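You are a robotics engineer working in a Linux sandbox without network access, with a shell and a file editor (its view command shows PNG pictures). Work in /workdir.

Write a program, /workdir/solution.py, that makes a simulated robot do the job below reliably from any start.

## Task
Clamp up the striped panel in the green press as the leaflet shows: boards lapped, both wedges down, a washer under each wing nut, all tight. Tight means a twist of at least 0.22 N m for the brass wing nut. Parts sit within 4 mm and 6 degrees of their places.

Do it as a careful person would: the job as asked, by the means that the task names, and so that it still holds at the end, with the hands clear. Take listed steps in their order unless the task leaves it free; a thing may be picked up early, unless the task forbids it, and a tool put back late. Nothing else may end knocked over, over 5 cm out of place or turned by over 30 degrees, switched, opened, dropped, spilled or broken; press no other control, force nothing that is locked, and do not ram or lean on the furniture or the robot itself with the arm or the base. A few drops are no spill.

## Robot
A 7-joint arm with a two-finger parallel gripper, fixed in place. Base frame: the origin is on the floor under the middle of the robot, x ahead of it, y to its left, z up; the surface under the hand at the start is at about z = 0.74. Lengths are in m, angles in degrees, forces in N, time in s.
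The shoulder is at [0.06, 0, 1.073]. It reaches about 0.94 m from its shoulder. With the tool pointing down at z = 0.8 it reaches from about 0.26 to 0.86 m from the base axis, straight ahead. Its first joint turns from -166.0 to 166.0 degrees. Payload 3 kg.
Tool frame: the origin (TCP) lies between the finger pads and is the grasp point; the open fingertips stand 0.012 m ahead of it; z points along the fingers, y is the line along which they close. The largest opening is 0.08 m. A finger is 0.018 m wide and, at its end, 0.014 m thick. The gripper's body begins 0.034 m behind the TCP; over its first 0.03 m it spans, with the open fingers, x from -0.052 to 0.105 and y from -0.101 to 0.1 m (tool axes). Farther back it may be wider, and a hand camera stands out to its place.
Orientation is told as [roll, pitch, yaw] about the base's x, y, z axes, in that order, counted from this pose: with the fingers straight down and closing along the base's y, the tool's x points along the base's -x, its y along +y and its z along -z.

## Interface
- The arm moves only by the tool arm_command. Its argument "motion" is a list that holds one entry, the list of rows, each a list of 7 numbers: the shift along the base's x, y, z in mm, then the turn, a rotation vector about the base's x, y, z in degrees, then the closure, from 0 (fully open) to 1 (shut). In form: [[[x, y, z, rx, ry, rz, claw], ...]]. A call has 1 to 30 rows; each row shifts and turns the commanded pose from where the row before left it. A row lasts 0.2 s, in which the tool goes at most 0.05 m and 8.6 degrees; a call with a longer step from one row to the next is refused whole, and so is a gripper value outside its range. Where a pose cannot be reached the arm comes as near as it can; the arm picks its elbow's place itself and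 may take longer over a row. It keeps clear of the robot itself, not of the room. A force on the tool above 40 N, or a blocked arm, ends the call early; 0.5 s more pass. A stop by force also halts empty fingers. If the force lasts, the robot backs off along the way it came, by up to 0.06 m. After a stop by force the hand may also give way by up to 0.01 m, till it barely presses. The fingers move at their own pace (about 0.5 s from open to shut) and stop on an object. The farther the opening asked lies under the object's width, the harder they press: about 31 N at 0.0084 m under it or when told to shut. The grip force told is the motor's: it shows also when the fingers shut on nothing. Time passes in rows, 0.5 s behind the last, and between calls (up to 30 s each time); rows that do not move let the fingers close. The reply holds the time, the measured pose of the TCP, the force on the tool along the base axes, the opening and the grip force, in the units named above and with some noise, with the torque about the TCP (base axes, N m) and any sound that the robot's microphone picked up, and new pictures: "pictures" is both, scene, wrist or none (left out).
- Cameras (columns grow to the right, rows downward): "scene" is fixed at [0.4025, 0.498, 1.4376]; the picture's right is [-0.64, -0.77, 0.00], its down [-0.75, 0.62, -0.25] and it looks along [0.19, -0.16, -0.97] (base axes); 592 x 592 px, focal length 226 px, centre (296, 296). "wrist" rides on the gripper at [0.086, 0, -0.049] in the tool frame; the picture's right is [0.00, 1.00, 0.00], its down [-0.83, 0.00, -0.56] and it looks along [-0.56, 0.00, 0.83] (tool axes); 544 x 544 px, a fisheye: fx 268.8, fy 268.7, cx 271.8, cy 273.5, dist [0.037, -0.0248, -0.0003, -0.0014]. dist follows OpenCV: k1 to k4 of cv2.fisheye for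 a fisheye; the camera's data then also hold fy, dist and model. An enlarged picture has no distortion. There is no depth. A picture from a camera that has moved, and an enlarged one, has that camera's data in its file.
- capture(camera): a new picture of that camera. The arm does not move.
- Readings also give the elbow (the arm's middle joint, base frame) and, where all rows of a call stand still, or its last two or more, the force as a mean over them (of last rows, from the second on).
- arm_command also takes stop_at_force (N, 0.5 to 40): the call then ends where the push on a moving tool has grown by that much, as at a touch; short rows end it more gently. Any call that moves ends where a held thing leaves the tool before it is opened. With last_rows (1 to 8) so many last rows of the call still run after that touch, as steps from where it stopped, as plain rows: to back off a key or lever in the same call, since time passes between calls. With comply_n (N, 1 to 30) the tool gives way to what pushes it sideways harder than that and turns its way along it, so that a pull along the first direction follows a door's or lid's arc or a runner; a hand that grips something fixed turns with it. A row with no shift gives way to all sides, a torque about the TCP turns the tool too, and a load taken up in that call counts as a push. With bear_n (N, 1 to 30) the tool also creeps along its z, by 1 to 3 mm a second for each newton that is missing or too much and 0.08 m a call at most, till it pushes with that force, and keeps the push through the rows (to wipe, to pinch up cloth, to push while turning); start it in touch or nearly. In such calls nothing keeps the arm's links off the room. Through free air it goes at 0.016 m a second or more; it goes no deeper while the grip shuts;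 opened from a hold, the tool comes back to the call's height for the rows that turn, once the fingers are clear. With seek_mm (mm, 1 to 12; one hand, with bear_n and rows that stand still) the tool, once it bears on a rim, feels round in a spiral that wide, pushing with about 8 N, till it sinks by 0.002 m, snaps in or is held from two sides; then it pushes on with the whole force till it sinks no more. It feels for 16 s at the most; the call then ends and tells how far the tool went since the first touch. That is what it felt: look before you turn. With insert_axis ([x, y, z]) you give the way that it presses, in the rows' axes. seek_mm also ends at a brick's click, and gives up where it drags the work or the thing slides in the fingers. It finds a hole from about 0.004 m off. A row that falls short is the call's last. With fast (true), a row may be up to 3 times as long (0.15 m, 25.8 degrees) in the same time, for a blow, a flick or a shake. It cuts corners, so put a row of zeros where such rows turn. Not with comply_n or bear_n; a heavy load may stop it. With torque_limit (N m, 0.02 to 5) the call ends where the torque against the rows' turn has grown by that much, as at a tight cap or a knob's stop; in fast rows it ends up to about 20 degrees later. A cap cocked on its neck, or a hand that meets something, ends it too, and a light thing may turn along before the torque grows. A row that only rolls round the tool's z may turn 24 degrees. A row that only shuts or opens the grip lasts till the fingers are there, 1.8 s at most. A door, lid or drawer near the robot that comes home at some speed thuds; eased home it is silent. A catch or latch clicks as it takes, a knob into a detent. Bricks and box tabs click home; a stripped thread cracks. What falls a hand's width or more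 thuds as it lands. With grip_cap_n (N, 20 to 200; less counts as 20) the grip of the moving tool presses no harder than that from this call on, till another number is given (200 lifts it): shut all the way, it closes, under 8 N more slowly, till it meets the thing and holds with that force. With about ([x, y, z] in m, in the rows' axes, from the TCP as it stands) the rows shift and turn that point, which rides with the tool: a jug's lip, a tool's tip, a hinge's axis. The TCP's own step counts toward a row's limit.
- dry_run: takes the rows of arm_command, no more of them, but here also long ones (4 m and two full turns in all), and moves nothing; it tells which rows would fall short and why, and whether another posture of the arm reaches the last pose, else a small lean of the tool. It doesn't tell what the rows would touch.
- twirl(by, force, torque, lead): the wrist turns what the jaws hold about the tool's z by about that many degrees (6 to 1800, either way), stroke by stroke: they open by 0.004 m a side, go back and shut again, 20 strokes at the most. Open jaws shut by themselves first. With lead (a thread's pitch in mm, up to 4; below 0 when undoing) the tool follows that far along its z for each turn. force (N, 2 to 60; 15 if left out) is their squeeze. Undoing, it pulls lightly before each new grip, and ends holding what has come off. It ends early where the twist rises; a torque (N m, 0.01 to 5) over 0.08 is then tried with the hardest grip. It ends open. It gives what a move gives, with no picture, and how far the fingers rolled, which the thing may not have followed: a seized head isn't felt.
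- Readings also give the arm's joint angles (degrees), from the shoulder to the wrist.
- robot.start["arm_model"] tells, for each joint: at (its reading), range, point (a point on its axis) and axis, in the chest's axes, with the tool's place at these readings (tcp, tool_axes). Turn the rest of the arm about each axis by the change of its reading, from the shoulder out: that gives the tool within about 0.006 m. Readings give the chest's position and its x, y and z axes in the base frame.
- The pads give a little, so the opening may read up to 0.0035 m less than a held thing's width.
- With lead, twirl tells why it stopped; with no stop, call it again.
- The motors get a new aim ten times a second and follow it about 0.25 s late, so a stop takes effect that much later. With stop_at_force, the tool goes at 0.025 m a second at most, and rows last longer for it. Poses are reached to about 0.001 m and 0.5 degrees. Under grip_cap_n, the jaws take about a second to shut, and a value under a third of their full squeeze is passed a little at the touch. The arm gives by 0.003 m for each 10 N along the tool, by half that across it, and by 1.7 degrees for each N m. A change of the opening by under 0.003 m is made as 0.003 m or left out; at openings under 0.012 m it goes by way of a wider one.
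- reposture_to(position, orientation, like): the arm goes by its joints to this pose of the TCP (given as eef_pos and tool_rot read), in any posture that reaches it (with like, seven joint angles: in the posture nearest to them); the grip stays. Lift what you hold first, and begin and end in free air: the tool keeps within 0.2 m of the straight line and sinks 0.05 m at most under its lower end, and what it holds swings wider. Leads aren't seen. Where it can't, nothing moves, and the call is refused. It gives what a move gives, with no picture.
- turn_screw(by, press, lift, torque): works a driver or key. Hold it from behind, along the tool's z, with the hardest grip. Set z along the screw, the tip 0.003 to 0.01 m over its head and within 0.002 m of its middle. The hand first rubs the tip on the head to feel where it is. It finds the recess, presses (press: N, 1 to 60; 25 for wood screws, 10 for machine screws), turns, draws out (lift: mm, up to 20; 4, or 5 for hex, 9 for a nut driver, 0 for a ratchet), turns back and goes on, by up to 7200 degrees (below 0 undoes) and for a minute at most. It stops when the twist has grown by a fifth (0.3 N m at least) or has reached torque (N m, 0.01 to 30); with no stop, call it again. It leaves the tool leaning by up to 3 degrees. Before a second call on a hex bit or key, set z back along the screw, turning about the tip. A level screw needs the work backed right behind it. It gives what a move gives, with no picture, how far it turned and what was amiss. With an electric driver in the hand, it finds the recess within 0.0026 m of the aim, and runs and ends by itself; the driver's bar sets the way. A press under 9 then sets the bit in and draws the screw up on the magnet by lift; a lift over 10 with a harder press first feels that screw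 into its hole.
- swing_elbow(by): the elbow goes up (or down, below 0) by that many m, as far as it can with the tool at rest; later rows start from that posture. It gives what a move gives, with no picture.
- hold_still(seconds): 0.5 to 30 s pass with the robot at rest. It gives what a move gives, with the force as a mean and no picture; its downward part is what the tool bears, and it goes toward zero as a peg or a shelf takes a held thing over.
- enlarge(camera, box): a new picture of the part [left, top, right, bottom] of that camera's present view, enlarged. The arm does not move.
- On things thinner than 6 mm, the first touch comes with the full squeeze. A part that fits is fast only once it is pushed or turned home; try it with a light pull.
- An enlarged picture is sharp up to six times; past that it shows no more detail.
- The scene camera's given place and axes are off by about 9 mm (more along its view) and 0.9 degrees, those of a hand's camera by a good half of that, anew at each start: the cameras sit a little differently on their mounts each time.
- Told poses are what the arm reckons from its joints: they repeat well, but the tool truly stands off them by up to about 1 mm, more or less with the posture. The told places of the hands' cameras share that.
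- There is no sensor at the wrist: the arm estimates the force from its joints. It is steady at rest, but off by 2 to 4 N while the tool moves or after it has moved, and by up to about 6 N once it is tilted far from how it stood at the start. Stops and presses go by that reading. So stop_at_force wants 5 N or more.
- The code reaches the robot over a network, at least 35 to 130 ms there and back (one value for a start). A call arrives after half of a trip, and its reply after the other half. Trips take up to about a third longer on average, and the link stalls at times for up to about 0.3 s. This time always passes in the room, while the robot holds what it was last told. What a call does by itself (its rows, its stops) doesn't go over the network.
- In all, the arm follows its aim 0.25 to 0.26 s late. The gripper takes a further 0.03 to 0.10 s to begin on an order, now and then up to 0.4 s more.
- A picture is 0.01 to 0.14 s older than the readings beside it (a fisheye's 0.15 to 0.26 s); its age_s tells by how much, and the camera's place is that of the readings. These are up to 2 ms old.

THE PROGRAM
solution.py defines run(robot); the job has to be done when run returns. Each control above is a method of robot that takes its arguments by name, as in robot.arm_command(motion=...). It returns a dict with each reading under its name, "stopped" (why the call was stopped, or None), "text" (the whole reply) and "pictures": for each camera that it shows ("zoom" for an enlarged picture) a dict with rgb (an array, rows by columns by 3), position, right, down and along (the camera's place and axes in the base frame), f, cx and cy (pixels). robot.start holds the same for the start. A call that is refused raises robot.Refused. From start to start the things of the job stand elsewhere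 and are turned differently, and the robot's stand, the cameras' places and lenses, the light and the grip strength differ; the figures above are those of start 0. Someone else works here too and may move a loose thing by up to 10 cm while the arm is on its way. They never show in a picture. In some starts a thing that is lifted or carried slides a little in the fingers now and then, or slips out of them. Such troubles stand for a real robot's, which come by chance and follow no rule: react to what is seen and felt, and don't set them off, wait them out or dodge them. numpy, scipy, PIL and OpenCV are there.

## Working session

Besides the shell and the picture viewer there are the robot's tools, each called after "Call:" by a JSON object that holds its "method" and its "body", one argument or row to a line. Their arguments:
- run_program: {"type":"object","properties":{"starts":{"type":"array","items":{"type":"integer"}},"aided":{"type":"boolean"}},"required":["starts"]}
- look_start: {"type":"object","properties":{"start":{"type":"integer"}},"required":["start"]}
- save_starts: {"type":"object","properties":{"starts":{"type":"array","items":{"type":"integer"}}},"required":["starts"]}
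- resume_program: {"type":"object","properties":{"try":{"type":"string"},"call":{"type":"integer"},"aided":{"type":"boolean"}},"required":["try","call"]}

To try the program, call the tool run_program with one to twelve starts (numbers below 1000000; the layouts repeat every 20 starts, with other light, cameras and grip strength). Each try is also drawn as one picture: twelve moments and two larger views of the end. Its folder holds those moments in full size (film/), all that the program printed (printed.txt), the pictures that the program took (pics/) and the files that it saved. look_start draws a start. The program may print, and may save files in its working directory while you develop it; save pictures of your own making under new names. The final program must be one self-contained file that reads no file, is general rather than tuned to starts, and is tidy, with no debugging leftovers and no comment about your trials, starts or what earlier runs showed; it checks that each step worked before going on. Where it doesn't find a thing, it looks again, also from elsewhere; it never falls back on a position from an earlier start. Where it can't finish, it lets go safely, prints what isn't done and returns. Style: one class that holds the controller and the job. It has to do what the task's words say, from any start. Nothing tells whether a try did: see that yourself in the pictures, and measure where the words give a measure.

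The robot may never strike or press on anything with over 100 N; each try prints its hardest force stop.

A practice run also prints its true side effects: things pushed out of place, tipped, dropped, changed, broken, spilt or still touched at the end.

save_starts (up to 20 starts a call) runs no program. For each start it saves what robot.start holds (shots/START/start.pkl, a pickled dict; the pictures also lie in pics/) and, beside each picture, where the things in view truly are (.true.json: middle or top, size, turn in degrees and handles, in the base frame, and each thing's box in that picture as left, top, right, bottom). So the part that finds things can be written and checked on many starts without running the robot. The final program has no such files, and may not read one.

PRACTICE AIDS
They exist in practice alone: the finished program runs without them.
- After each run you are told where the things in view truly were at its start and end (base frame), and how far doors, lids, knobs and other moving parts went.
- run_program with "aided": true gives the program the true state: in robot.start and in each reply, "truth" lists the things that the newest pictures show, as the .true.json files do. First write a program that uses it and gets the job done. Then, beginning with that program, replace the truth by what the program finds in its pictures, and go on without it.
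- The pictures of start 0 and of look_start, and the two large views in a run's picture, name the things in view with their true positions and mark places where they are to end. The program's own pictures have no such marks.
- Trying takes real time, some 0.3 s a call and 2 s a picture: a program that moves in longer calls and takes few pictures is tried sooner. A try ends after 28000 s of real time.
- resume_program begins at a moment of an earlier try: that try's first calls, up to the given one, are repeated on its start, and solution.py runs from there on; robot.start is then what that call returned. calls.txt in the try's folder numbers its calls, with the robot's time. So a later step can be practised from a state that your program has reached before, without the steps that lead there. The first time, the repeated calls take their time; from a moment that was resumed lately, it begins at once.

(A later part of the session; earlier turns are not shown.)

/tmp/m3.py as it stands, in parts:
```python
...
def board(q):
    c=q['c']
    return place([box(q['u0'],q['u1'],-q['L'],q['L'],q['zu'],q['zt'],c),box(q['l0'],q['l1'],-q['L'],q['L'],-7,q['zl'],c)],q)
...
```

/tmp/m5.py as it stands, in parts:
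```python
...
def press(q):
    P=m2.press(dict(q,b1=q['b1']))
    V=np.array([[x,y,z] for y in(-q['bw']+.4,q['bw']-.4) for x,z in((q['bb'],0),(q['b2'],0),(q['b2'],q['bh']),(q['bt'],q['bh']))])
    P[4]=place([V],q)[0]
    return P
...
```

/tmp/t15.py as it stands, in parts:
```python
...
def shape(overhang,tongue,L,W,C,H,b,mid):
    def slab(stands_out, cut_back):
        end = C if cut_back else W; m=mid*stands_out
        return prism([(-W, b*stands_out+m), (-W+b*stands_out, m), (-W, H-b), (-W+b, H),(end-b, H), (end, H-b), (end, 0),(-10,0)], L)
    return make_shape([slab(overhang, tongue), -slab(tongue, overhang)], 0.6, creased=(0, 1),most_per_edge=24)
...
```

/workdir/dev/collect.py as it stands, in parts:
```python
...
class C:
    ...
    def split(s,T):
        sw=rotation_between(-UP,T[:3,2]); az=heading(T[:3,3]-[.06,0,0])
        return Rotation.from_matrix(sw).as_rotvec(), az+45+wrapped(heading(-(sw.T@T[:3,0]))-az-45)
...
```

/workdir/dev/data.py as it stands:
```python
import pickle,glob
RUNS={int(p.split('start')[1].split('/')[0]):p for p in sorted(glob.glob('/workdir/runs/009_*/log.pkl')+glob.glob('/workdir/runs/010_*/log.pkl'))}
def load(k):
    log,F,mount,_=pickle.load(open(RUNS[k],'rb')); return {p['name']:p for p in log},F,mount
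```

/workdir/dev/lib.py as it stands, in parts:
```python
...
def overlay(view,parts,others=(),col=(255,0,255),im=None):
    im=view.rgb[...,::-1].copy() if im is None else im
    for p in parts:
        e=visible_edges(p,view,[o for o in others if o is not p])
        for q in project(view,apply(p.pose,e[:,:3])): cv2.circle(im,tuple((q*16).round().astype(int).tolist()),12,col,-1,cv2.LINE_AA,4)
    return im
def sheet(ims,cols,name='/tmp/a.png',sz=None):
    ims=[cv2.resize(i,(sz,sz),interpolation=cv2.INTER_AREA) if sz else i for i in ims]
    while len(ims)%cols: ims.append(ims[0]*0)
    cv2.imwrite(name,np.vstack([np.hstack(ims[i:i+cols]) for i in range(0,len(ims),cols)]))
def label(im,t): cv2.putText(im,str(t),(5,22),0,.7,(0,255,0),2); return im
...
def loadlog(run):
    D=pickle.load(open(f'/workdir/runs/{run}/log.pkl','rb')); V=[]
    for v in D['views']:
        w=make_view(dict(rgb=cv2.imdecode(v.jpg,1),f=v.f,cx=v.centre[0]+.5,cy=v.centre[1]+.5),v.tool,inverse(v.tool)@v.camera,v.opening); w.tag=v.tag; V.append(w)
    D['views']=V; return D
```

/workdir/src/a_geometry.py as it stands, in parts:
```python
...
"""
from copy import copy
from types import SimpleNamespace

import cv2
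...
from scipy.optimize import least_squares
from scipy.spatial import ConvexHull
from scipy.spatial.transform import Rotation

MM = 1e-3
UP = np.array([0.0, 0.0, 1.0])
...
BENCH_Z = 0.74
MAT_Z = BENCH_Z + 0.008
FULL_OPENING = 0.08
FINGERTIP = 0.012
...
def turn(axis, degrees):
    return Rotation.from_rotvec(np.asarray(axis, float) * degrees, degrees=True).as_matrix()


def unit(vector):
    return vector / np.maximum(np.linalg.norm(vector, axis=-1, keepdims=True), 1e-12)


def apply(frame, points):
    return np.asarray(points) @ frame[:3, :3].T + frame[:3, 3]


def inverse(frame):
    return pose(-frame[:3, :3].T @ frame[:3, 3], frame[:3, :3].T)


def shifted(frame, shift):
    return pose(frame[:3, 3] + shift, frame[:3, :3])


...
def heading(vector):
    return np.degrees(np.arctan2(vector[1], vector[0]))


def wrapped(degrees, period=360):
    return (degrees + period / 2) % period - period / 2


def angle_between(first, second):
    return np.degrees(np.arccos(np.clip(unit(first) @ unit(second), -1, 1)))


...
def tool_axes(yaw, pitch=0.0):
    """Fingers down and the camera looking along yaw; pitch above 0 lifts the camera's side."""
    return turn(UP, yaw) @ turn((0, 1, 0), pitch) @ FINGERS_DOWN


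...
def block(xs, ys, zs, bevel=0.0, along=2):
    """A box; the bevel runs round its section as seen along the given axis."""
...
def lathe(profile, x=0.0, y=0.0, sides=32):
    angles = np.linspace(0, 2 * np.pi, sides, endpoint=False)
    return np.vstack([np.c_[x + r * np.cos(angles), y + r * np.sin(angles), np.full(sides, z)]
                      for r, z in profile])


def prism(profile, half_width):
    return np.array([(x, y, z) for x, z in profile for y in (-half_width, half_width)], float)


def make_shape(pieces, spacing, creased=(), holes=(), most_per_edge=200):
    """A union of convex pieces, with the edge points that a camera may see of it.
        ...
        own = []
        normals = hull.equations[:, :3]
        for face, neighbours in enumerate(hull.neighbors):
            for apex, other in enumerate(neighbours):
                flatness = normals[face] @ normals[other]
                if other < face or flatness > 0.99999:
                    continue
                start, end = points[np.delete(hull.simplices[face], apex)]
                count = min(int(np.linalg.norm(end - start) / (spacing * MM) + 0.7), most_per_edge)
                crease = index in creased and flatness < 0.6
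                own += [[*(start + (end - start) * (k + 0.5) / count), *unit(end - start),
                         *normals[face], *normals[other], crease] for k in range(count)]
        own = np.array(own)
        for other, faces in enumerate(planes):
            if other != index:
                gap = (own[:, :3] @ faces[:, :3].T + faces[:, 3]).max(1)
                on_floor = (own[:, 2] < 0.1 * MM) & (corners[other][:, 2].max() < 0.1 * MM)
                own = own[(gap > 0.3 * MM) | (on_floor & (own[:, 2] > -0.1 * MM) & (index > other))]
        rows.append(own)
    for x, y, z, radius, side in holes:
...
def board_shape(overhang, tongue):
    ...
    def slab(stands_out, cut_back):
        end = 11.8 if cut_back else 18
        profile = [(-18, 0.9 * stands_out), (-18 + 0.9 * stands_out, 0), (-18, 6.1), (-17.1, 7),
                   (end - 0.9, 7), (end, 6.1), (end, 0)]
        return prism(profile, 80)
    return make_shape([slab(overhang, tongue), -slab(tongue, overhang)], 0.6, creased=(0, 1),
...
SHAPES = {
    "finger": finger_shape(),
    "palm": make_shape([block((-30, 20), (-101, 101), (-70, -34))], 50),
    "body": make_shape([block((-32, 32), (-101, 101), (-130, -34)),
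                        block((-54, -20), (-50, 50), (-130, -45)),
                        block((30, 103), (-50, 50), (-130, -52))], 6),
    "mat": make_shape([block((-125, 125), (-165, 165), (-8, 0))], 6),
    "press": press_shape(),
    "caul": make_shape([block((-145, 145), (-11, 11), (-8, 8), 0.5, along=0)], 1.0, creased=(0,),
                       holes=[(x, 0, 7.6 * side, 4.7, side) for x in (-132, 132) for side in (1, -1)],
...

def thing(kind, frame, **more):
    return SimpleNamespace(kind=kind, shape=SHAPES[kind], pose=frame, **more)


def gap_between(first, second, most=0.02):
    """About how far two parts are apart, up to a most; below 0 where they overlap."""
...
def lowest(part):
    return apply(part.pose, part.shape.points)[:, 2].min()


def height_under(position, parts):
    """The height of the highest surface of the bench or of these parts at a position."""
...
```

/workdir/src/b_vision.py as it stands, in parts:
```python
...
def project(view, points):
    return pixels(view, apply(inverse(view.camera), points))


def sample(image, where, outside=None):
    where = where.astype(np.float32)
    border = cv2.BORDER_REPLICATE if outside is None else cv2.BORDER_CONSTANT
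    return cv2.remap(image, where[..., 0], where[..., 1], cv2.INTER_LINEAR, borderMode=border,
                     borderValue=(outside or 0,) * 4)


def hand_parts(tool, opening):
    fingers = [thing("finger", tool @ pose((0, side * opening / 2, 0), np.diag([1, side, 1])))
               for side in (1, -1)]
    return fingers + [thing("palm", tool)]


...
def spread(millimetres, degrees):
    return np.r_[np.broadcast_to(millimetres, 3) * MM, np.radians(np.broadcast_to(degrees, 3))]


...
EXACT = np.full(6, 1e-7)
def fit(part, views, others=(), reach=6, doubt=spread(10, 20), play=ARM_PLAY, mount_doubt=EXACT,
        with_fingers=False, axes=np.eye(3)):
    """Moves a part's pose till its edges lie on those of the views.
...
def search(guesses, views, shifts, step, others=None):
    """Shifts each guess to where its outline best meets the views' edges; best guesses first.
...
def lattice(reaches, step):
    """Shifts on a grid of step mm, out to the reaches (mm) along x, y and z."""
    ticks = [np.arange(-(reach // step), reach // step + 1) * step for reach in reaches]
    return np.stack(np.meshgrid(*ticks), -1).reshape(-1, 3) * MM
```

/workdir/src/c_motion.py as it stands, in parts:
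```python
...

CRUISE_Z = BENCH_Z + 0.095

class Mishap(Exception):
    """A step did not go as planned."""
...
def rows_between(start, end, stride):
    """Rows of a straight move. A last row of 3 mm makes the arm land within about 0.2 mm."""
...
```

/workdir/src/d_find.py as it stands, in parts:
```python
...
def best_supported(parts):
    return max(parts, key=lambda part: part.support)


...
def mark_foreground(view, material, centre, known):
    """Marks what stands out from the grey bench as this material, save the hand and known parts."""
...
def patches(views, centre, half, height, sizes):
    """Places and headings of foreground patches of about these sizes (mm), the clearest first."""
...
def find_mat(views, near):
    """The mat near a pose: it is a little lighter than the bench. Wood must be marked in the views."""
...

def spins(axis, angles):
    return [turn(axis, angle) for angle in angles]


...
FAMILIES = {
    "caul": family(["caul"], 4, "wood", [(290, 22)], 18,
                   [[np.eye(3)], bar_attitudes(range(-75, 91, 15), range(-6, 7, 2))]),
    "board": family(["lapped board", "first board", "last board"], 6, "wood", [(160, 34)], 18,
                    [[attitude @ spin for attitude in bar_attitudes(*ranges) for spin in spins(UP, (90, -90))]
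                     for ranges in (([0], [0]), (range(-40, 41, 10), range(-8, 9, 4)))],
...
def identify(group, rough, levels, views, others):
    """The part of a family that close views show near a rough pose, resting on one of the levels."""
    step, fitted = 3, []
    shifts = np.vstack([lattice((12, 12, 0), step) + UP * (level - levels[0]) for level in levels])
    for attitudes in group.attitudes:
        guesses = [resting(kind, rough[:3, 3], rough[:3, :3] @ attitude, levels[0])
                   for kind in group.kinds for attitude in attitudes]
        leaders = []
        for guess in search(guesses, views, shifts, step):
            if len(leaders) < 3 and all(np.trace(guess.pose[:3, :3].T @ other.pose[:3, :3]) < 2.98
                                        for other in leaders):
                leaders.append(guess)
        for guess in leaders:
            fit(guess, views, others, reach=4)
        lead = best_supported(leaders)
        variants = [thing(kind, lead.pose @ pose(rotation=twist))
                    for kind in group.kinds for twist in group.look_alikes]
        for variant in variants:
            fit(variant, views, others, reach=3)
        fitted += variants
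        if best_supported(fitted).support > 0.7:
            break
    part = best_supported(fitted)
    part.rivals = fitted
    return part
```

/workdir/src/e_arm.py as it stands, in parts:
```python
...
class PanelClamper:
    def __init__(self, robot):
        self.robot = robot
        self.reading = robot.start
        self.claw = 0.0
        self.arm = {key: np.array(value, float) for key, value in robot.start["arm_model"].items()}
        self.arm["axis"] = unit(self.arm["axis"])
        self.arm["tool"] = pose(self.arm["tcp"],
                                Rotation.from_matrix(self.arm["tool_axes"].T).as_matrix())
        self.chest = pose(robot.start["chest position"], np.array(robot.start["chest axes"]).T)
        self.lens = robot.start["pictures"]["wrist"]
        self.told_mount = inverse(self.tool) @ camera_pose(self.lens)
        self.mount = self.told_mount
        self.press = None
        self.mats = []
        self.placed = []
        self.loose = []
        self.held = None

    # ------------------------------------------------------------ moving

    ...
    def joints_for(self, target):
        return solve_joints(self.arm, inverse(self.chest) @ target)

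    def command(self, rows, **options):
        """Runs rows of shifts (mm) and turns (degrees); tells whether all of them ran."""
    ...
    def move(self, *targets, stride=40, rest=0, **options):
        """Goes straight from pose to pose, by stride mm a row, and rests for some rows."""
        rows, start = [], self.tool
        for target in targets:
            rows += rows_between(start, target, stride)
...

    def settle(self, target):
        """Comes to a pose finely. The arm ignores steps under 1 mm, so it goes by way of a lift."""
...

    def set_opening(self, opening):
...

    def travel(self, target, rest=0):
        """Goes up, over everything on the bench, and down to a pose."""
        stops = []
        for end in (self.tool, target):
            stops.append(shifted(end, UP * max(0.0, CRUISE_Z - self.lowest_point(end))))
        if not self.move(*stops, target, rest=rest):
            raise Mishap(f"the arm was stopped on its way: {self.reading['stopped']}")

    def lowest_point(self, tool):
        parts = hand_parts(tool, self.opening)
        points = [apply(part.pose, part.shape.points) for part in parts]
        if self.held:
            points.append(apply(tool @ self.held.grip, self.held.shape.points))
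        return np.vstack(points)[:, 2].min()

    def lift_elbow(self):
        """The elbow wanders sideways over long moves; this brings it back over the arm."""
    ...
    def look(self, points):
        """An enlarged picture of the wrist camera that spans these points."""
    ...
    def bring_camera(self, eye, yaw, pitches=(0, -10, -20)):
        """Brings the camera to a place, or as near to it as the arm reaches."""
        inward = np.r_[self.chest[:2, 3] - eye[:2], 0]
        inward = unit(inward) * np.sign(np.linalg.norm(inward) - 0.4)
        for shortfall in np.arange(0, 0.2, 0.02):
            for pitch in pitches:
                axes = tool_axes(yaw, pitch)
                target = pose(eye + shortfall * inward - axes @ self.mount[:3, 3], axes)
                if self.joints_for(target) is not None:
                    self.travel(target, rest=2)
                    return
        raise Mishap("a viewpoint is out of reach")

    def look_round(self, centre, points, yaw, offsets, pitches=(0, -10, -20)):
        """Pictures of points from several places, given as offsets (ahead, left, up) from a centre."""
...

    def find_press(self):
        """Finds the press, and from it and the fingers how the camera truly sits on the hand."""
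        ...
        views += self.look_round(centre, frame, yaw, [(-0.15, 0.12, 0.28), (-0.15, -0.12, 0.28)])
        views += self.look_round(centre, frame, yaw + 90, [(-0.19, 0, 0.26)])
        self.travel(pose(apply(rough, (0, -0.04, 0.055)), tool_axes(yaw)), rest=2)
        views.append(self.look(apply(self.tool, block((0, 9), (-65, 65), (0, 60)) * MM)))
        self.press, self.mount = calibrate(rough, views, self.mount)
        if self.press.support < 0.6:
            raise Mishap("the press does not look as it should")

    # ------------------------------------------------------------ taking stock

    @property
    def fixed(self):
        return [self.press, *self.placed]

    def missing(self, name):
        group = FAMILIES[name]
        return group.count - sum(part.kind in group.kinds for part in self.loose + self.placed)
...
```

```bash
cd /workdir; python3 - <<'E'
p='/workdir/src/a_geometry.py'; s=open(p).read()
s=s.replace('''        profile = [(-18, 0.9 * stands_out), (-18 + 0.9 * stands_out, 0), (-18, 6.1), (-17.1, 7),
                   (end - 0.9, 7), (end, 6.1), (end, 0)]
        return prism(profile, 80)''','''        profile = [(-18, stands_out), (-18 + stands_out, 0), (-18, 5.8), (-16.9, 6.85),
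                   (end - 1.1, 6.85), (end, 5.8), (end, 0)]
        return prism(profile, 79.5)''')
s=s.replace("block((-145, 145), (-11, 11), (-8, 8), 0.5","block((-144.7, 144.7), (-11, 11), (-8, 8), 0.5")
s=s.replace('''    "mat": make''','''    "leaflet": make_shape([prism([(0, 7), (3, 5), (153, 263), (150, 265)], 210)], 6),
    "mat": make''')
s=s.replace("from copy import copy\n","from copy import copy\nfrom itertools import product\n")
s=s.replace("import ConvexHull\n","import ConvexHull, cKDTree\n")
open(p,'w').write(s)

p='/workdir/src/b_vision.py'; s=open(p).read()
s=s.replace('''def hand_parts(tool, opening):
''','''def hand_parts(tool, opening, behind="palm"):
    """The fingers, and behind them the palm as the camera sees it or the hand's whole body."""
''').replace('''return fingers + [thing("palm", tool)]''','''return fingers + [thing(behind, tool)]''')
open(p,'w').write(s)

p='/workdir/src/d_find.py'; s=open(p).read()
s=s.replace('''def spins(axis''','''def find_leaflet(view, near):
    """The leaflet that stands about at a pose, leaning toward its x, or None."""
    mark_foreground(view, "wood", near[:3, 3], [])
    guesses = [thing("leaflet", near @ pose(rotation=turn(UP, angle))) for angle in range(-21, 22, 3)]
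    leaflet = search(guesses, [view], lattice((150, 150, 0), 7.5), 7.5)[0]
    fit(leaflet, [view], reach=12, doubt=spread((10, 10, 2), (1, 1, 3)))
    return leaflet if leaflet.support > 0.3 else None


def spins(axis''')
s=s.replace('''    part = best_supported(fitted)
    part.rivals = fitted
    return part
''','''    part = best_supported(fitted)
    part.rivals = fitted
    if part.kind in ("caul", "washer") and part.pose[2, 2] < 0:
        part.pose = part.pose @ pose(rotation=turn((1, 0, 0), 180))
    return part


def is_walnut(board, views):
    """Walnut is redder for its brightness than pale wood."""
    face = apply(board.pose, lattice((8, 60, 0), 4) + (-3 * MM, 0, 7 * MM))
    tints = np.vstack([sample(view.tint, project(view, face)[None])[0] for view in views])
    board.tint = np.median(tints, axis=0)
    red, green, _ = board.tint
    return red - green > 0.06 + 0.2 * max(green, 0)
''')
open(p,'w').write(s)

p='/workdir/src/c_motion.py'; s=open(p).read()
s=s.replace("CRUISE_Z = BENCH_Z + 0.095","CRUISE_Z = BENCH_Z + 0.105")
s+='''

def along_tool(tool, distance):
    return shifted(tool, tool[:3, 2] * distance)


def hand_gap(tool, opening, obstacles, most=6 * MM):
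    """How far the hand is from the bench and the obstacles, up to a most."""
    hand = hand_parts(tool, opening, "body")
    most = min(most, *(lowest(part) - BENCH_Z for part in hand))
    for part, obstacle in product(hand, obstacles):
        if most > 0:
            most = gap_between(part, obstacle, most)
    return most


# ---------------------------------------------------------------- grips

def grips(centre, width, yaws, pitches=(0,), shifts=(0,), backs=(0,), cost=0.0, exact=True):
    """Tool poses in a part's axes (mm), shifted toward the camera's side and drawn back.

    The first shift is the best. Only an exact grip will do to put the part into the press.
    """
    return [SimpleNamespace(
        pose=pose(np.array(centre) * MM, tool_axes(yaw, pitch)) @ pose((shift * MM, 0, -back * MM)),
        width=width * MM, exact=exact, cost=cost + abs(pitch) / 30 + abs(shift - shifts[0]) / 25 + back / 3)
        for yaw, pitch, shift, back in product(yaws, pitches, shifts, backs)]


def board_grips(middle, width):
    centre, yaws = (middle, 0, 14.2), (90, -90)
    return (grips(centre, width, yaws, shifts=(8, -6, 25, 40))
            + grips(centre, width, yaws, (0, -15), (0, -25, 25, -45, 45, -65, 65), exact=False))


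GRIPS = {
    "caul": grips((0, 0, 12), 22, (0, 180), shifts=(42, 30, 55, 70), backs=(0, 2))
    + grips((0, 0, 10), 22, (0, 180), shifts=(0, *range(-130, 131, 20)), backs=(0, 3), exact=False),
    "first board": board_grips(-3.1, 29.8),
    "lapped board": board_grips(-3.1, 29.8),
    "last board": board_grips(0, 36),
    "wedge": [grip for width, yaws in ((25.2, (90, -90)), (22, (0, 180))) for grip in
              grips((0, 0, 19), width, yaws, range(-70, 71, 10), backs=(0, 4, 8))
              + grips((0, 0, 0), width - 1, yaws, range(-135, 136, 15), backs=(0, 4, 8), exact=False)],
    "washer": grips((0, 0, 10.8), 24, range(0, 360, 15)),
    "nut": grips((0, 0, 8.5), 19.1, (0, 180), backs=(0, 2.5))
    + grips((0, 0, 4), 19.1, (0, 180), range(-45, 46, 15), backs=(3, 6), cost=1, exact=False)
    + grips((0, 0, 10), 40.2, (90, -90), range(-110, 111, 5), backs=(0, 3, 6, 9), exact=False),
}
'''
open(p,'w').write(s)

p='/workdir/src/e_arm.py'; s=open(p).read()
i=s.index('    # ------------------------------------------------------------ taking stock')
s=s[:i].rstrip()+'\n'
s=s.replace("        self.mats = []\n","        self.furniture = []\n")
s=s.replace('''                if self.joints_for(target) is not None:
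                    self.travel(target, rest=2)''','''                if (self.joints_for(target) is not None
                        and hand_gap(target, FULL_OPENING, self.furniture, 0.03) > 0.025):
                    self.travel(target, rest=2)''')
s=s.replace('''    def travel(self, target, rest=0):
        """Goes up, over everything on the bench, and down to a pose."""
        stops = []
        for end in (self.tool, target):
            stops.append(shifted(end, UP * max(0.0, CRUISE_Z - self.lowest_point(end))))
''','''    def travel(self, target, rest=0):
        """Goes up, over everything on the bench, and down to a pose.

        A long way leads along the middle of the bench, clear of the leaflet, and the hand turns there.
        """
        stops = [shifted(end, UP * max(0.0, CRUISE_Z - self.lowest_point(end))) for end in (self.tool, target)]
        if self.press and np.linalg.norm(stops[1][:3, 3] - stops[0][:3, 3]) > 0.1:
            away = self.press.pose[:3, 1] * np.sign(self.press.pose[:3, 1] @ self.press.pose[:3, 3])
            beyond = [max(0.0, away @ (stop[:3, 3] - self.press.pose[:3, 3])) for stop in stops]
            stops[1:1] = [shifted(stop, -away * distance) for stop, distance in zip(stops, beyond)]
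''')
s=s.replace("parts = hand_parts(tool, self.opening)\n        points","parts = hand_parts(tool, self.opening, \"body\")\n        points")
s=s.replace("tool @ self.held.grip, self.held.shape.points","tool @ self.held.in_hand, self.held.shape.points")
open(p,'w').write(s)
E
cat > src/f_stock.py <<'E'

    # ------------------------------------------------------------ taking stock

    @property
    def fixed(self):
        return [self.press, *self.placed]

    @property
    def mats(self):
        return [part for part in self.furniture if part.kind == "mat"]

    def bench_frame(self, right, away, height):
        """A pose beside the press, its y pointing away from the robot."""
        centre, across = self.press.pose[:3, 3], heading(self.press.pose[:3, 1])
        axes = turn(UP, heading(centre) + wrapped(across - heading(centre), 180) - 90)
        return pose((*(centre + axes @ (right, away, 0))[:2], height), axes)

    def locate_leaflet(self):
        near = self.bench_frame(0, 0.2, BENCH_Z) @ pose(rotation=turn(UP, 90))
        span = apply(near, block((-70, 150), (-330, 330), (0, 260)) * MM)
        view, = self.look_round(near[:3, 3], span, heading(near[:3, 0]), [(-0.3, 0, 0.44)], (-10, -20))
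        self.furniture += filter(None, [find_leaflet(view, near)])

    def survey(self, frame, height):
        """Three pictures from high above a stretch of the bench."""
        centre = frame[:3, 3]
        offsets = [(-0.08, 0, height + 0.03), (-0.11, 0.15, height), (-0.11, -0.15, height)]
        rim = centre + lathe([(280, 0)]) * MM
        views = self.look_round(centre, rim, heading(centre), offsets, (10, 0, -10, -20))
        self.lift_elbow()
        return views

    def examine(self, name, rough):
        """Looks closely at a patch; the part of that family which lies there, or None."""
        group, centre = FAMILIES[name], rough[:3, 3]
        half, yaw = max(length for length, _ in group.sizes) / 2, heading(centre)
        if half > 50:
            yaw += wrapped(heading(rough[:3, 0]) - yaw, 180)
        back = 0.09 + 1.3 * half * MM
        offsets = [(-back, 0.085, 0.165), (-0.7 * half * MM, 0, 0.19 + 0.3 * half * MM), (-back, -0.085, 0.165)]
        span = apply(rough, block((-half - 20, half + 20), (-35, 35), (-15, 25)) * MM)
        views = self.look_round(centre, span, yaw, offsets)
        others = self.fixed + self.loose
        for view in views:
            mark_foreground(view, group.material, centre, others)
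        levels = {round(height_under(centre + offset, self.mats + self.fixed), 3)
                  for offset in lattice((20, 20, 0), 20)}
        if name == "washer":
            levels.add(WASHER_BAR_Z)
        part = identify(group, rough, sorted(levels), views, others)
        part.walnut = name == "board" and is_walnut(part, views)
        self.note = dict(name=name, rough=rough, levels=sorted(levels), others=[(o.kind, o.pose) for o in others], part=part)
        return part if part.support > 0.45 else None

    def missing(self, name):
        group = FAMILIES[name]
        return group.count - sum(part.kind in group.kinds for part in self.loose + self.placed)

    def take_stock(self, places=(0.33, -0.33), height=0.34, tries=3):
        """Finds the loose parts that are not yet known, from above these places beside the press."""
        frames = [self.bench_frame(right, -0.03, MAT_Z) for right in places]
        surveys = [(frame, self.survey(frame, height)) for frame in frames]
        leaflets = [part for part in self.furniture if part.kind == "leaflet"]
        for frame, views in surveys * (not self.mats):
            for view in views:
                mark_foreground(view, "wood", frame[:3, 3], self.fixed)
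            self.furniture.append(find_mat(views, frame))
        for name, group in FAMILIES.items():
            found = []
            for frame, views in surveys * (self.missing(name) > 0):
                for view in views:
                    mark_foreground(view, group.material, frame[:3, 3], self.fixed + self.loose + leaflets)
                found += patches(views, frame[:3, 3], 0.3, BENCH_Z + group.height * MM, group.sizes)
            misses = 0
            for patch in sorted(found, key=lambda patch: -patch.score):
                taken = any(np.linalg.norm((part.pose - patch.pose)[:2, 3]) < 0.02 for part in self.loose)
                if self.missing(name) > 0 and misses < tries and not taken:
                    part = self.examine(name, patch.pose)
                    self.loose += filter(None, [part])
                    misses += part is None
E
cat > src/g_handle.py <<'E'

    # ------------------------------------------------------------ planning

    def obstacles(self, without=None):
        return [part for part in self.furniture + self.fixed + self.loose if part is not without]

    def reaches(self, tool):
        """Whether the arm comes to a pose and to one before it, with some reach to spare."""
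        outward = 5 * MM * unit(np.r_[tool[:2, 3] - self.chest[:2, 3], 0])
        return all(self.joints_for(shifted(along_tool(tool, -back), outward)) is not None
                   for back in (0, APPROACH))

    def pick_option(self, part, grip):
        """The slack of each finger and the cost of taking a part by a grip, or None."""
        tool = part.pose @ grip.pose
        lean = angle_between(tool[:3, 2], -UP)
        if lean > 60:
            return None
        obstacles = self.obstacles(without=part)
        gaps = {}
        for slack in (5 * MM, 3.2 * MM, 2 * MM):
            gaps[slack] = min(slack, hand_gap(tool, grip.width + 2 * slack, obstacles + [part]))
            if gaps[slack] > 0.7 * slack:
                break
        slack = max(gaps, key=lambda slack: round(gaps[slack], 4))
        gap = min(gaps[slack], hand_gap(tool, grip.width, obstacles),
                  hand_gap(along_tool(tool, -0.012), grip.width + 2 * slack, obstacles))
        if gap < 0.5 * MM or not self.reaches(tool):
            return None
        shunned = sum(np.abs(tool - failed).max() < 0.02 for failed in self.failed_picks)
        return slack, grip.cost + lean / 30 + max(0.0, 3 - gap / MM) + 3 * shunned

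    def release_height(self, goal, grip, most):
        """How far over its goal a part must be let go for the hand to touch nothing, or None."""
        obstacles = self.obstacles(without=self.wanted)
        for rise in np.r_[0:6:0.5, 6:most / MM + 0.1:1] * MM:
            tool = shifted(goal, UP * rise) @ grip.pose
            if rise <= most and min(hand_gap(tool, grip.width + extra, obstacles, 1.2 * MM)
                                    for extra in (0, 2 * RELEASE_SLACK)) >= 1.2 * MM:
                return rise
        return None

    def plan(self, part, grips, goals_for, most_drop):
        """The cheapest way to take a part and to bring it to one of the (goal, cost) pairs."""
        best, self.wanted = None, part
        for grip in sorted(grips, key=lambda grip: grip.cost):
            option = None if best and grip.cost >= best.cost else self.pick_option(part, grip)
            if option is None:
                continue
            slack, pick_cost = option
            for goal, goal_cost in sorted(goals_for(grip), key=lambda pair: pair[1])[:12]:
                if best and pick_cost + goal_cost >= best.cost:
                    break
                drop = self.release_height(goal, grip, most_drop)
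                if drop is not None and self.reaches(shifted(goal, UP * drop) @ grip.pose):
                    cost = pick_cost + goal_cost + drop / (5 * MM)
                    if best is None or cost < best.cost:
                        best = SimpleNamespace(grip=grip, slack=slack, goal=goal, drop=drop, cost=cost)
        return best

    def plan_for_press(self, part, place, turns, most_drop):
        """A plan that brings a part to a place in the press, turned by one of the turns."""
        ahead = self.bench_frame(0, 0, 0)[:3, 1]

        def goals_for(grip):
            goals = [place @ pose(rotation=turn(UP, angle)) for angle in turns]
            return [(goal, angle_between(-(goal @ grip.pose)[:3, 0], ahead) / 120) for goal in goals]

        return self.plan(part, [grip for grip in GRIPS[part.kind] if grip.exact], goals_for, most_drop)

    # ------------------------------------------------------------ handling

    def lower(self, target, force=8):
        """Goes to a pose, the last stretch slowly; tells whether it got there without a touch."""
        way = target[:3, 3] - self.tool[:3, 3]
        near = shifted(target, -unit(way) * min(np.linalg.norm(way), 0.012))
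        rows = rows_between(self.tool, near, 4.5) + rows_between(near, target, 2.5)
        return self.command(rows, stop_at_force=force)

    def see_again(self, part):
        """Corrects a part's pose by one more picture; tells whether it is still there."""
        view = self.look(apply(part.pose, part.shape.points) + 0.01 * unit(part.shape.points @ part.pose[:3, :3].T))
        fit(part, [view], self.obstacles(without=part), reach=2.5, doubt=spread((1.5, 1.5, 0.4), (0.5, 0.5, 1.5)))
        return part.support > 0.35

    def pick(self, part, plan):
        grip = plan.grip
        self.set_opening(grip.width + 2 * plan.slack)
        self.travel(along_tool(part.pose @ grip.pose, -APPROACH), rest=2)
        self.loose.remove(part)
        if not self.see_again(part):
            raise Mishap(f"the {part.kind} is no longer where it was")
        tool = part.pose @ grip.pose
        self.failed_picks.append(tool)
        self.move(along_tool(tool, -0.028), stride=15)
        if not self.lower(tool) or np.linalg.norm((self.tool - tool)[:3, 3]) > 1.5 * MM:
            raise Mishap(f"the fingers did not get round the {part.kind}")
        self.set_opening(0)
        if not -4.5 * MM < self.opening - grip.width < 2 * MM:
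            raise Mishap(f"the fingers did not close on the {part.kind}")
        self.failed_picks.pop()
        part.in_hand, self.held = inverse(grip.pose), part
        if not self.move(shifted(self.tool, 0.015 * UP), stride=6):
            raise Mishap(f"the {part.kind} did not come up")

    def see_in_hand(self, view):
        """Finds how the held part sits in the fingers. They square it, but it may slide between them."""
        part = self.held
        part.pose = view.tool @ part.in_hand
        fit(part, [view], reach=2.5, doubt=spread((2, 0.3, 1), (0.3, 3, 0.3)), play=EXACT, axes=view.tool[:3, :3])
        part.in_hand = inverse(view.tool) @ part.pose

    def drift(self, view, others=()):
        """What the arm's reckoning is off by in this posture, as told by the press in a view."""
        seen = thing("press", self.press.pose)
        fit(seen, [view], [*self.placed, *others], reach=2, doubt=spread(0.5, 0.04), play=EXACT)
        return seen.pose @ inverse(self.press.pose)

    def hover(self, goal):
        """Holds the part just over its goal; returns the tool's pose that would put it there."""
        part, rise = self.held, 0.0
        while min(gap_between(thing(part.kind, shifted(goal, UP * rise)), other) for other in self.fixed) < 3 * MM:
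            rise += MM
        self.travel(shifted(goal, UP * (rise + 0.006)) @ inverse(part.in_hand), rest=2)
        for _ in range(3):
            view = self.look(apply(self.tool, block((-30, 75), (-60, 60), (5, 30)) * MM))
            self.see_in_hand(view)
            self.last_drift = self.drift(view, [part])
            seated = self.last_drift @ goal @ inverse(part.in_hand)
            off = self.tool[:3, 3] - seated[:3, 3]
            self.move(shifted(seated, UP * rise), stride=10, rest=1)
            if np.linalg.norm(off[:2]) < 1.5 * MM:
                break
        self.settle(shifted(seated, UP * rise))
        return seated

    def let_go(self, width):
        self.held = None
        self.set_opening(width + 2 * RELEASE_SLACK)
        self.move(along_tool(self.tool, -APPROACH), stride=12, rest=2)

    def see_placed(self, part, goal):
        """Finds a part near its goal in the press; returns how it is off, in the goal's axes."""
        view = self.look(apply(self.tool, block((-60, 90), (-80, 80), (45, 80)) * MM))
        part.pose = goal
        view.camera = inverse(self.drift(view, [part])) @ view.camera
        fit(part, [view], self.fixed, reach=3, doubt=spread((2, 2, 0.7), 1), play=EXACT)
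        return inverse(goal) @ part.pose

    def put(self, plan):
        part = self.held
        seated = self.hover(plan.goal)
        if not self.lower(shifted(seated, UP * plan.drop)):
            if self.tool[2, 3] > seated[2, 3] + plan.drop + 2 * MM:
                raise Mishap(f"the {part.kind} did not go in")
        self.let_go(plan.grip.width)
        off = self.see_placed(part, plan.goal)
        self.placed.append(part)
        return off
E
python3 - <<'E'
p='/workdir/src/c_motion.py'; s=open(p).read()
s=s.replace("CRUISE_Z = BENCH_Z + 0.105\n","CRUISE_Z = BENCH_Z + 0.105\nAPPROACH = 0.045\nRELEASE_SLACK = 0.003\n")
open(p,'w').write(s)
p='/workdir/src/a_geometry.py'; s=open(p).read()
s=s.replace("FULL_OPENING =","WASHER_BAR_Z = MAT_Z + 0.008\nFULL_OPENING =")
s=s.replace('''def thing(kind, frame, **more):
    return SimpleNamespace(kind=kind, shape=SHAPES[kind], pose=frame, **more)''','''def thing(kind, frame, **more):
    return SimpleNamespace(number=next(NUMBERS), kind=kind, shape=SHAPES[kind], pose=frame, **more)''')
s=s.replace("import product\n","import count, product\n").replace('''

def thing(kind''','''
NUMBERS = count()


def thing(kind''')
s=s.replace("count = min(int","number = min(int").replace("(k + 0.5) / count)","(k + 0.5) / number)").replace("for k in range(count)]","for k in range(number)]")
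open(p,'w').write(s)
p='/workdir/src/e_arm.py'; s=open(p).read()
s=s.replace("        self.held = None\n","        self.held = None\n        self.failed_picks = []\n")
open(p,'w').write(s)
E
cat > dev/hook.py <<'E'


import pickle as _pk, time as _tm, os as _os
np.set_printoptions(precision=2,suppress=True,linewidth=170)
LOG=[]; NOTES=[]; CALLS=[0]
def desc(T): return f"{T[:3,3]*1e3} {Rotation.from_matrix(T[:3,:3]).as_euler('xyz',degrees=True)}"
class Counting:
    def __init__(s,r): s._r=r
    def __getattr__(s,n):
        a=getattr(s._r,n)
        if n in('start','Refused'): return a
        def f(**k):
            CALLS[0]+=1; r=a(**k)
            if r.get('stopped'): print('   [%d] %s stopped: %s'%(CALLS[0],n,r['stopped']),r.get('force'),r.get('ft_torque'))
            if 'sound' in r.get('text',''): print('   [%d] sound:'%CALLS[0],[l for l in r['text'].split('\n') if 'sound' in l])
            return r
        return f
def _wrap(name,after=None,before=None):
    old=getattr(PanelClamper,name,None)
    if old is None: return
    def f(self,*a,**k):
        t=_tm.process_time(); b=before(self,*a,**k) if before else None
        r=old(self,*a,**k)
        if after: after(self,r,b,_tm.process_time()-t,*a,**k)
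        return r
    setattr(PanelClamper,name,f)
def _lk(self,v,b,t,*a,**k):
    LOG.append(SimpleNamespace(**{k:x for k,x in vars(v).items() if k in('f','centre','tool','camera','opening')},jpg=cv2.imencode('.jpg',v.rgb[...,::-1],[1,97])[1],tag=getattr(self,'tag',''),call=CALLS[0],parts=[]))
_wrap('look',_lk)
def _mark(*parts): LOG[-1].parts+=[(p.kind,p.pose.copy()) for p in parts]
def _tag(t):
    def f(self,*a,**k): self.tag=t if isinstance(t,str) else t(self,*a,**k)
    return f
def _ex(self,r,b,t,name,rough):
    n=dict(self.note); p=n.pop('part'); NOTES.append(dict(n,tag=self.tag,kind=p.kind,pose=p.pose,support=p.support,walnut=p.walnut))
    print(self.tag,p.kind,'W' if p.walnut else '',desc(p.pose),'sup %.2f'%p.support,np.array([x.support for x in p.rivals]) if len(p.rivals)>1 else '',getattr(p,'tint',''),'cpu %.1f'%t,'' if r else 'REJECTED')
_wrap('examine',_ex,_tag(lambda s,name,rough:f'{name}{len(NOTES)}'))
_wrap('survey',None,_tag(lambda s,*a:f'survey{CALLS[0]}'))
_wrap('find_press',lambda s,*a:print('press',desc(s.press.pose),'%.2f'%s.press.support),_tag('press'))
_wrap('locate_leaflet',lambda s,*a:print('leaflet',[(desc(inverse(s.press.pose)@f.pose),round(f.support,2)) for f in s.furniture]),_tag('leaflet'))
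def _sa(self,r,b,t,part): _mark(part); print('  again',(part.pose-b)[:3,3]*1e3,'rot %.1f'%np.degrees(Rotation.from_matrix(part.pose[:3,:3]@b[:3,:3].T).magnitude()),'sup %.2f'%part.support)
def _sab(self,part): self.tag='again'; return part.pose.copy()
_wrap('see_again',_sa,_sab)
def _ih(self,r,b,t,view):
    LOG[-1].tag='hand'; p=self.held; _mark(p); print('  in hand',(p.in_hand-b)[:3,3]*1e3,Rotation.from_matrix(p.in_hand[:3,:3]@b[:3,:3].T).as_rotvec(degrees=True),'sup %.2f'%p.support,'open %.1f'%(self.opening*1e3))
_wrap('see_in_hand',_ih,lambda s,v:s.held.in_hand.copy())
def _dr(self,r,b,t,view,others=()):
    q=view.tool[:3,3]; LOG[-1].parts.append(('press',r@self.press.pose)); print('  drift',(apply(r,q)-q)*1e3)
_wrap('drift',_dr)
def _sp(self,r,b,t,part,goal,*a,**k): LOG[-1].tag='placed'; _mark(part); print('  placed',desc(inverse(self.press.pose)@part.pose),'sup %.2f'%part.support)
_wrap('see_placed',_sp)
def _pl(self,r,b,t,part,*a,**k): print('  plan',part.kind,part.pose[:3,3]*1e3,'none' if r is None else f'grip {desc(r.grip.pose)} slack {r.slack*1e3:.1f} drop {r.drop*1e3:.1f} cost {r.cost:.1f}','cpu %.1f'%t)
_wrap('plan',_pl)
def _slim(x):
    if isinstance(x,list): return [_slim(y) for y in x]
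    if isinstance(x,SimpleNamespace) and hasattr(x,'kind'): return SimpleNamespace(**{k:v for k,v in vars(x).items() if k not in('shape','rivals')})
    return x
def _fat(x):
    if isinstance(x,list): return [_fat(y) for y in x]
    if isinstance(x,SimpleNamespace) and hasattr(x,'kind'): x.shape=SHAPES[x.kind]; x.number=next(NUMBERS)
    return x
def checkpoint(s,name=''):
    d={k:_slim(v) for k,v in vars(s).items() if k not in('robot','note','reading','wanted')}; d['lens']={k:v for k,v in s.lens.items() if k!='rgb'}
    d['reading']={k:v for k,v in s.reading.items() if k!='pictures'}
    _pk.dump(d,open(f'ck_{CALLS[0]}.pkl','wb')); print(f'== call {CALLS[0]} t={s.reading["time_s"]:.0f} cpu={_tm.process_time():.0f}',name)
def restore(robot,run,call):
    s=PanelClamper.__new__(PanelClamper)
    for k,v in _pk.load(open(f'/workdir/runs/{run}/ck_{call}.pkl','rb')).items(): setattr(s,k,_fat(v))
    s.robot=Counting(robot); CALLS[0]=call; return s
def save(s=None,**more):
    if s is not None and s.press: more.update(press=s.press.pose,mount=s.mount,furniture=[(f.kind,f.pose) for f in s.furniture])
    _pk.dump(dict(views=LOG,notes=NOTES,**more),open('log.pkl','wb'))
E
python3 - <<'E'
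p='/workdir/dev/lib.py'; s=open(p).read()
s=s.replace("rgb=cv2.imdecode(v.jpg,1),","rgb=cv2.imdecode(v.jpg,1)[...,::-1].copy() if hasattr(v,'call') else cv2.imdecode(v.jpg,1),").replace("w.tag=v.tag;","w.tag=v.tag; w.parts=[thing(*p) for p in getattr(v,'parts',[])]; w.call=getattr(v,'call',0);")
open(p,'w').write(s)
E
cat > /tmp/r2.py <<'E'
def run(robot):
    s=PanelClamper(Counting(robot))
    try:
        s.find_press(); s.locate_leaflet(); s.take_stock(); checkpoint(s,'stock')
        for y in (56,-56):
            place=s.press.pose@pose(np.array([0,y,8])*MM)
            part=[p for p in s.loose if p.kind=='caul'][0]
            plan=s.plan_for_press(part,place,(0,180),0.02); s.pick(part,plan); s.put(plan); checkpoint(s,'caul')
    finally: save(s)
E
dev/build.sh /tmp/r2.py
```

```text
(no output)
```

Call:
{"method": "run_program", "body": {
  "starts": [0]
}}

```text
start 0: the program ran to its end; ended at 399 s after 206 calls; force stops 0; side effects: none; picture: runs/015_start0/film.png
truly, at the start (base frame, m): walnut edge board middle [0.543, 0.47, 0.755], turned -82.0 degrees; pale lapped board middle [0.517, 0.66, 0.755], turned -82.0 degrees; walnut lapped board middle [0.288, 0.632, 0.755], turned -1.0 degrees; pale lapped board middle [0.534, 0.534, 0.755], turned -82.0 degrees; walnut lapped board middle [0.525, 0.597, 0.755], turned -82.0 degrees; pale edge board middle [0.398, 0.583, 0.755], turned 8.0 degrees; beech wedge middle [0.335, 0.464, 0.774], turned -123.0 degrees; beech wedge middle [0.321, 0.414, 0.774], turned 31.0 degrees; oak caul middle [0.536, 0.021, 0.756], turned 2.0 degrees; thick washer middle [0.564, -0.184, 0.758], turned -88.0 degrees; oak caul middle [0.538, -0.027, 0.756], turned 2.0 degrees; thick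 washer middle [0.604, -0.182, 0.758], turned -88.0 degrees; oak caul middle [0.54, -0.075, 0.756], turned 2.0 degrees; thick washer middle [0.643, -0.18, 0.758], turned -88.0 degrees; oak caul middle [0.542, -0.123, 0.756], turned 2.0 degrees; thick washer middle [0.683, -0.179, 0.758], turned -88.0 degrees
truly, at the end (base frame, m): walnut edge board middle [0.543, 0.47, 0.755], turned -82.0 degrees; pale lapped board middle [0.517, 0.66, 0.755], turned -82.0 degrees; walnut lapped board middle [0.288, 0.632, 0.755], turned -1.0 degrees; pale lapped board middle [0.534, 0.534, 0.755], turned -82.0 degrees; walnut lapped board middle [0.525, 0.597, 0.755], turned -82.0 degrees; pale edge board middle [0.398, 0.583, 0.755], turned 8.0 degrees; beech wedge middle [0.335, 0.464, 0.774], turned -123.0 degrees; beech wedge middle [0.321, 0.414, 0.774], turned 31.0 degrees; oak caul middle [0.536, 0.021, 0.756], turned 2.0 degrees; oak caul middle [0.538, -0.027, 0.756], turned 2.0 degrees; thick washer middle [0.604, -0.182, 0.758], turned -88.0 degrees; oak caul middle [0.566, 0.25, 0.768], turned 97.0 degrees; thick washer middle [0.643, -0.18, 0.758], turned -88.0 degrees; oak caul middle [0.454, 0.236, 0.768], turned 97.0 degrees; thick washer middle [0.683, -0.179, 0.758], turned -88.0 degrees; panel press middle [0.51, 0.244, 0.781], turned -83.0 degrees
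.19 0.15 0.16 0.15 0.2  0.17] [ 0.23  0.22 -0.17] cpu 3.3 REJECTED
board8 lapped board  [533.4  533.59 754.77] [  0.29  -0.14 -82.15] sup 0.63 [0.63 0.4  0.56 0.42 0.56 0.47 0.63 0.4  0.56 0.42 0.56 0.47] [0.75 0.67 0.62] cpu 2.9 
board9 lapped board  [516.13 660.35 754.02] [  0.4    0.03 -82.24] sup 0.65 [0.65 0.41 0.57 0.38 0.61 0.5  0.65 0.41 0.57 0.38 0.61 0.5 ] [0.91 0.85 0.78] cpu 3.2 
board10 lapped board W [287.07 630.95 754.72] [ 0.1   0.41 -0.44] sup 0.66 [0.66 0.43 0.61 0.45 0.6  0.55 0.66 0.43 0.61 0.45 0.6  0.55] [0.34 0.18 0.08] cpu 3.5 
wedge11 wedge  [334.18 464.11 773.79] [ 0.19  0.15 57.68] sup 0.82 [0.82 0.45 0.4  0.41]  cpu 1.1 
wedge12 wedge  [ 685.12 -179.51  777.01] [ 2.1  -0.48 99.5 ] sup 0.16 [0.16 0.15 0.16 0.08 0.13 0.11 0.11 0.1 ]  cpu 3.4 REJECTED
wedge13 wedge  [800.37  46.44 768.34] [ 18.3  -48.54 153.11] sup 0.27 [0.17 0.19 0.16 0.2  0.27 0.21 0.25 0.2 ]  cpu 3.4 REJECTED
wedge14 wedge  [319.81 413.34 774.35] [ 0.16  0.34 31.48] sup 0.90 [0.9  0.45 0.37 0.43]  cpu 1.0 
washer15 washer  [ 681.76 -178.75  758.56] [-0.12 -0.11  0.64] sup 0.93   cpu 0.5 
washer16 washer  [ 642.47 -180.35  758.83] [-0.05  0.04 -0.4 ] sup 0.93   cpu 0.6 
washer17 washer  [ 602.94 -182.04  758.73] [-0.03 -0.03 -1.72] sup 0.91   cpu 0.5 
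washer18 washer  [ 563.55 -183.72  758.64] [-0.12 -0.02 -1.81] sup 0.92   cpu 0.5 
nut19 nut  [ 524.38 -185.33  753.09] [-0.44  0.01 92.46] sup 0.79   cpu 1.0 
nut20 nut  [ 824.78 -257.25  749.56] [-72.34 -14.5  -70.61] sup 0.13 [0.11 0.13]  cpu 4.4 REJECTED
nut21 nut  [ 807.24 -188.84  760.34] [-91.26 -78.63 -48.25] sup 0.18 [0.11 0.18]  cpu 5.0 REJECTED
nut22 nut  [291.26 157.58 751.64] [ 91.79 -15.16 -83.45] sup 0.26 [0.15 0.26]  cpu 4.6 REJECTED
== call 166 t=328 cpu=58 stock
  plan caul [539.25 -74.77 755.6 ] grip [-42.   0.  12.] [180.   0. 180.] slack 5.0 drop 15.0 cost 3.8 cpu 2.7
  again [-0.03  0.    0.2 ] rot 0.3 sup 0.78
  in hand [-0.09 -0.11  0.35] [-0.03 -0.3  -0.14] sup 0.74 open 21.4
  drift [-0.06 -0.79  1.67]
  drift [-0.05 -0.21  0.65]
  placed [ 1.15 56.19  8.59] [  0.08   0.2  179.93] sup 0.87
== call 186 t=365 cpu=61 caul
  plan caul [ 541.19 -122.73  755.51] grip [-42.   0.  12.] [180.   0. 180.] slack 5.0 drop 15.0 cost 3.8 cpu 2.8
  again [-0.02 -0.1   0.26] rot 0.2 sup 0.75
  in hand [-0.28 -0.03 -0.2 ] [-0.   -0.23  0.17] sup 0.81 open 21.4
  drift [-0.24 -0.25 -0.26]
  drift [ 0.02 -0.6  -0.15]
  placed [  1.12 -56.55   8.68] [  0.09   0.17 179.93] sup 0.87
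== call 206 t=399 cpu=64 caul
```

```bash
cd /workdir; cut -c1-200 runs/015_start0/printed.txt | head -12; cat > dev/show.py <<'E'
exec(open('/workdir/dev/lib.py').read())
# show.py run cols sel...   sel = tag prefix, or #call, or #a-b
D=loadlog(sys.argv[1]); ims=[]
def want(v):
    for a in sys.argv[3:]:
        if a[0]=='#':
            lo,_,hi=a[1:].partition('-')
            if int(lo)<=v.call<=int(hi or lo): return True
        elif v.tag==a or (a[-1]=='*' and v.tag.startswith(a[:-1])): return True
for v in D['views']:
    if want(v):
        parts=v.parts+[thing(n['kind'],n['pose']) for n in D['notes'] if n['tag']==v.tag]
        im=v.rgb[...,::-1].copy()
        for p in parts: overlay(v,[p],parts,(0,255,255) if p.kind=='press' else (255,0,255),im)
        ims.append(label(im,f'{v.tag} {v.call}'))
c=int(sys.argv[2]); sheet(ims,c,sz=None if c<=3 else 1800//c)
E
python3 dev/show.py 015_start0 3 again hand placed
```

```text
press [509.62 243.73 759.32] [ -0.07   0.04 -83.11] 0.83
leaflet [('[ 31.5  193.99 -17.91] [ 0.24  0.11 93.92]', np.float64(0.93))]
caul0 caul  [539.25 -74.77 755.6 ] [0.08 0.08 2.42] sup 0.76   cpu 0.6 
caul1 caul  [ 541.19 -122.73  755.51] [-0.21  0.08  2.42] sup 0.75   cpu 0.6 
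caul2 caul  [537.16 -26.86 755.71] [0.08 0.1  2.4 ] sup 0.76   cpu 0.7 
caul3 caul  [535.01  20.94 755.53] [ 0.26 -0.01  2.33] sup 0.75   cpu 0.6 
board4 first board W [542.45 470.   754.57] [  0.17  -0.15 -82.08] sup 0.60 [0.55 0.44 0.6  0.43 0.49 0.54 0.55 0.44 0.6  0.43 0.49 0.54] [ 0.38  0.12 -0.09] cpu 2.6 
board5 lapped board W [524.74 596.91 754.24] [  0.34   0.15 -82.12] sup 0.58 [0.58 0.37 0.53 0.39 0.54 0.46 0.58 0.37 0.54 0.39 0.54 0.46] [ 0.28 -0.   -0.22] cpu 2.9 
board6 last board  [397.53 582.47 754.76] [0.23 0.53 7.96] sup 0.70 [0.54 0.49 0.51 0.51 0.7  0.58] [0.43 0.4  0.33] cpu 1.1 
board7 last board  [ 806.72 -203.96  761.  ] [-9.25  3.17  0.49] sup 0.20 [0.13 0.18 0.15 0.15 0.14 0.18 0.19 0.15 0.16 0.15 0.2  0.17] [ 0.23  0.22 -0.17] cpu 3.3 REJECTED
board8 lapped board  [533.4  533.59 754.77] [  0.29  -0.14 -82.15] sup 0.63 [0.63 0.4  0.56 0.42 0.56 0.47 0.63 0.4  0.56 0.42 0.56 0.47] [0.75 0.67 0.62] cpu 2.9 
board9 lapped board  [516.13 660.35 754.02] [  0.4    0.03 -82.24] sup 0.65 [0.65 0.41 0.57 0.38 0.61 0.5  0.65 0.41 0.57 0.38 0.61 0.5 ] [0.91 0.85 0.78] cpu 3.2 
```

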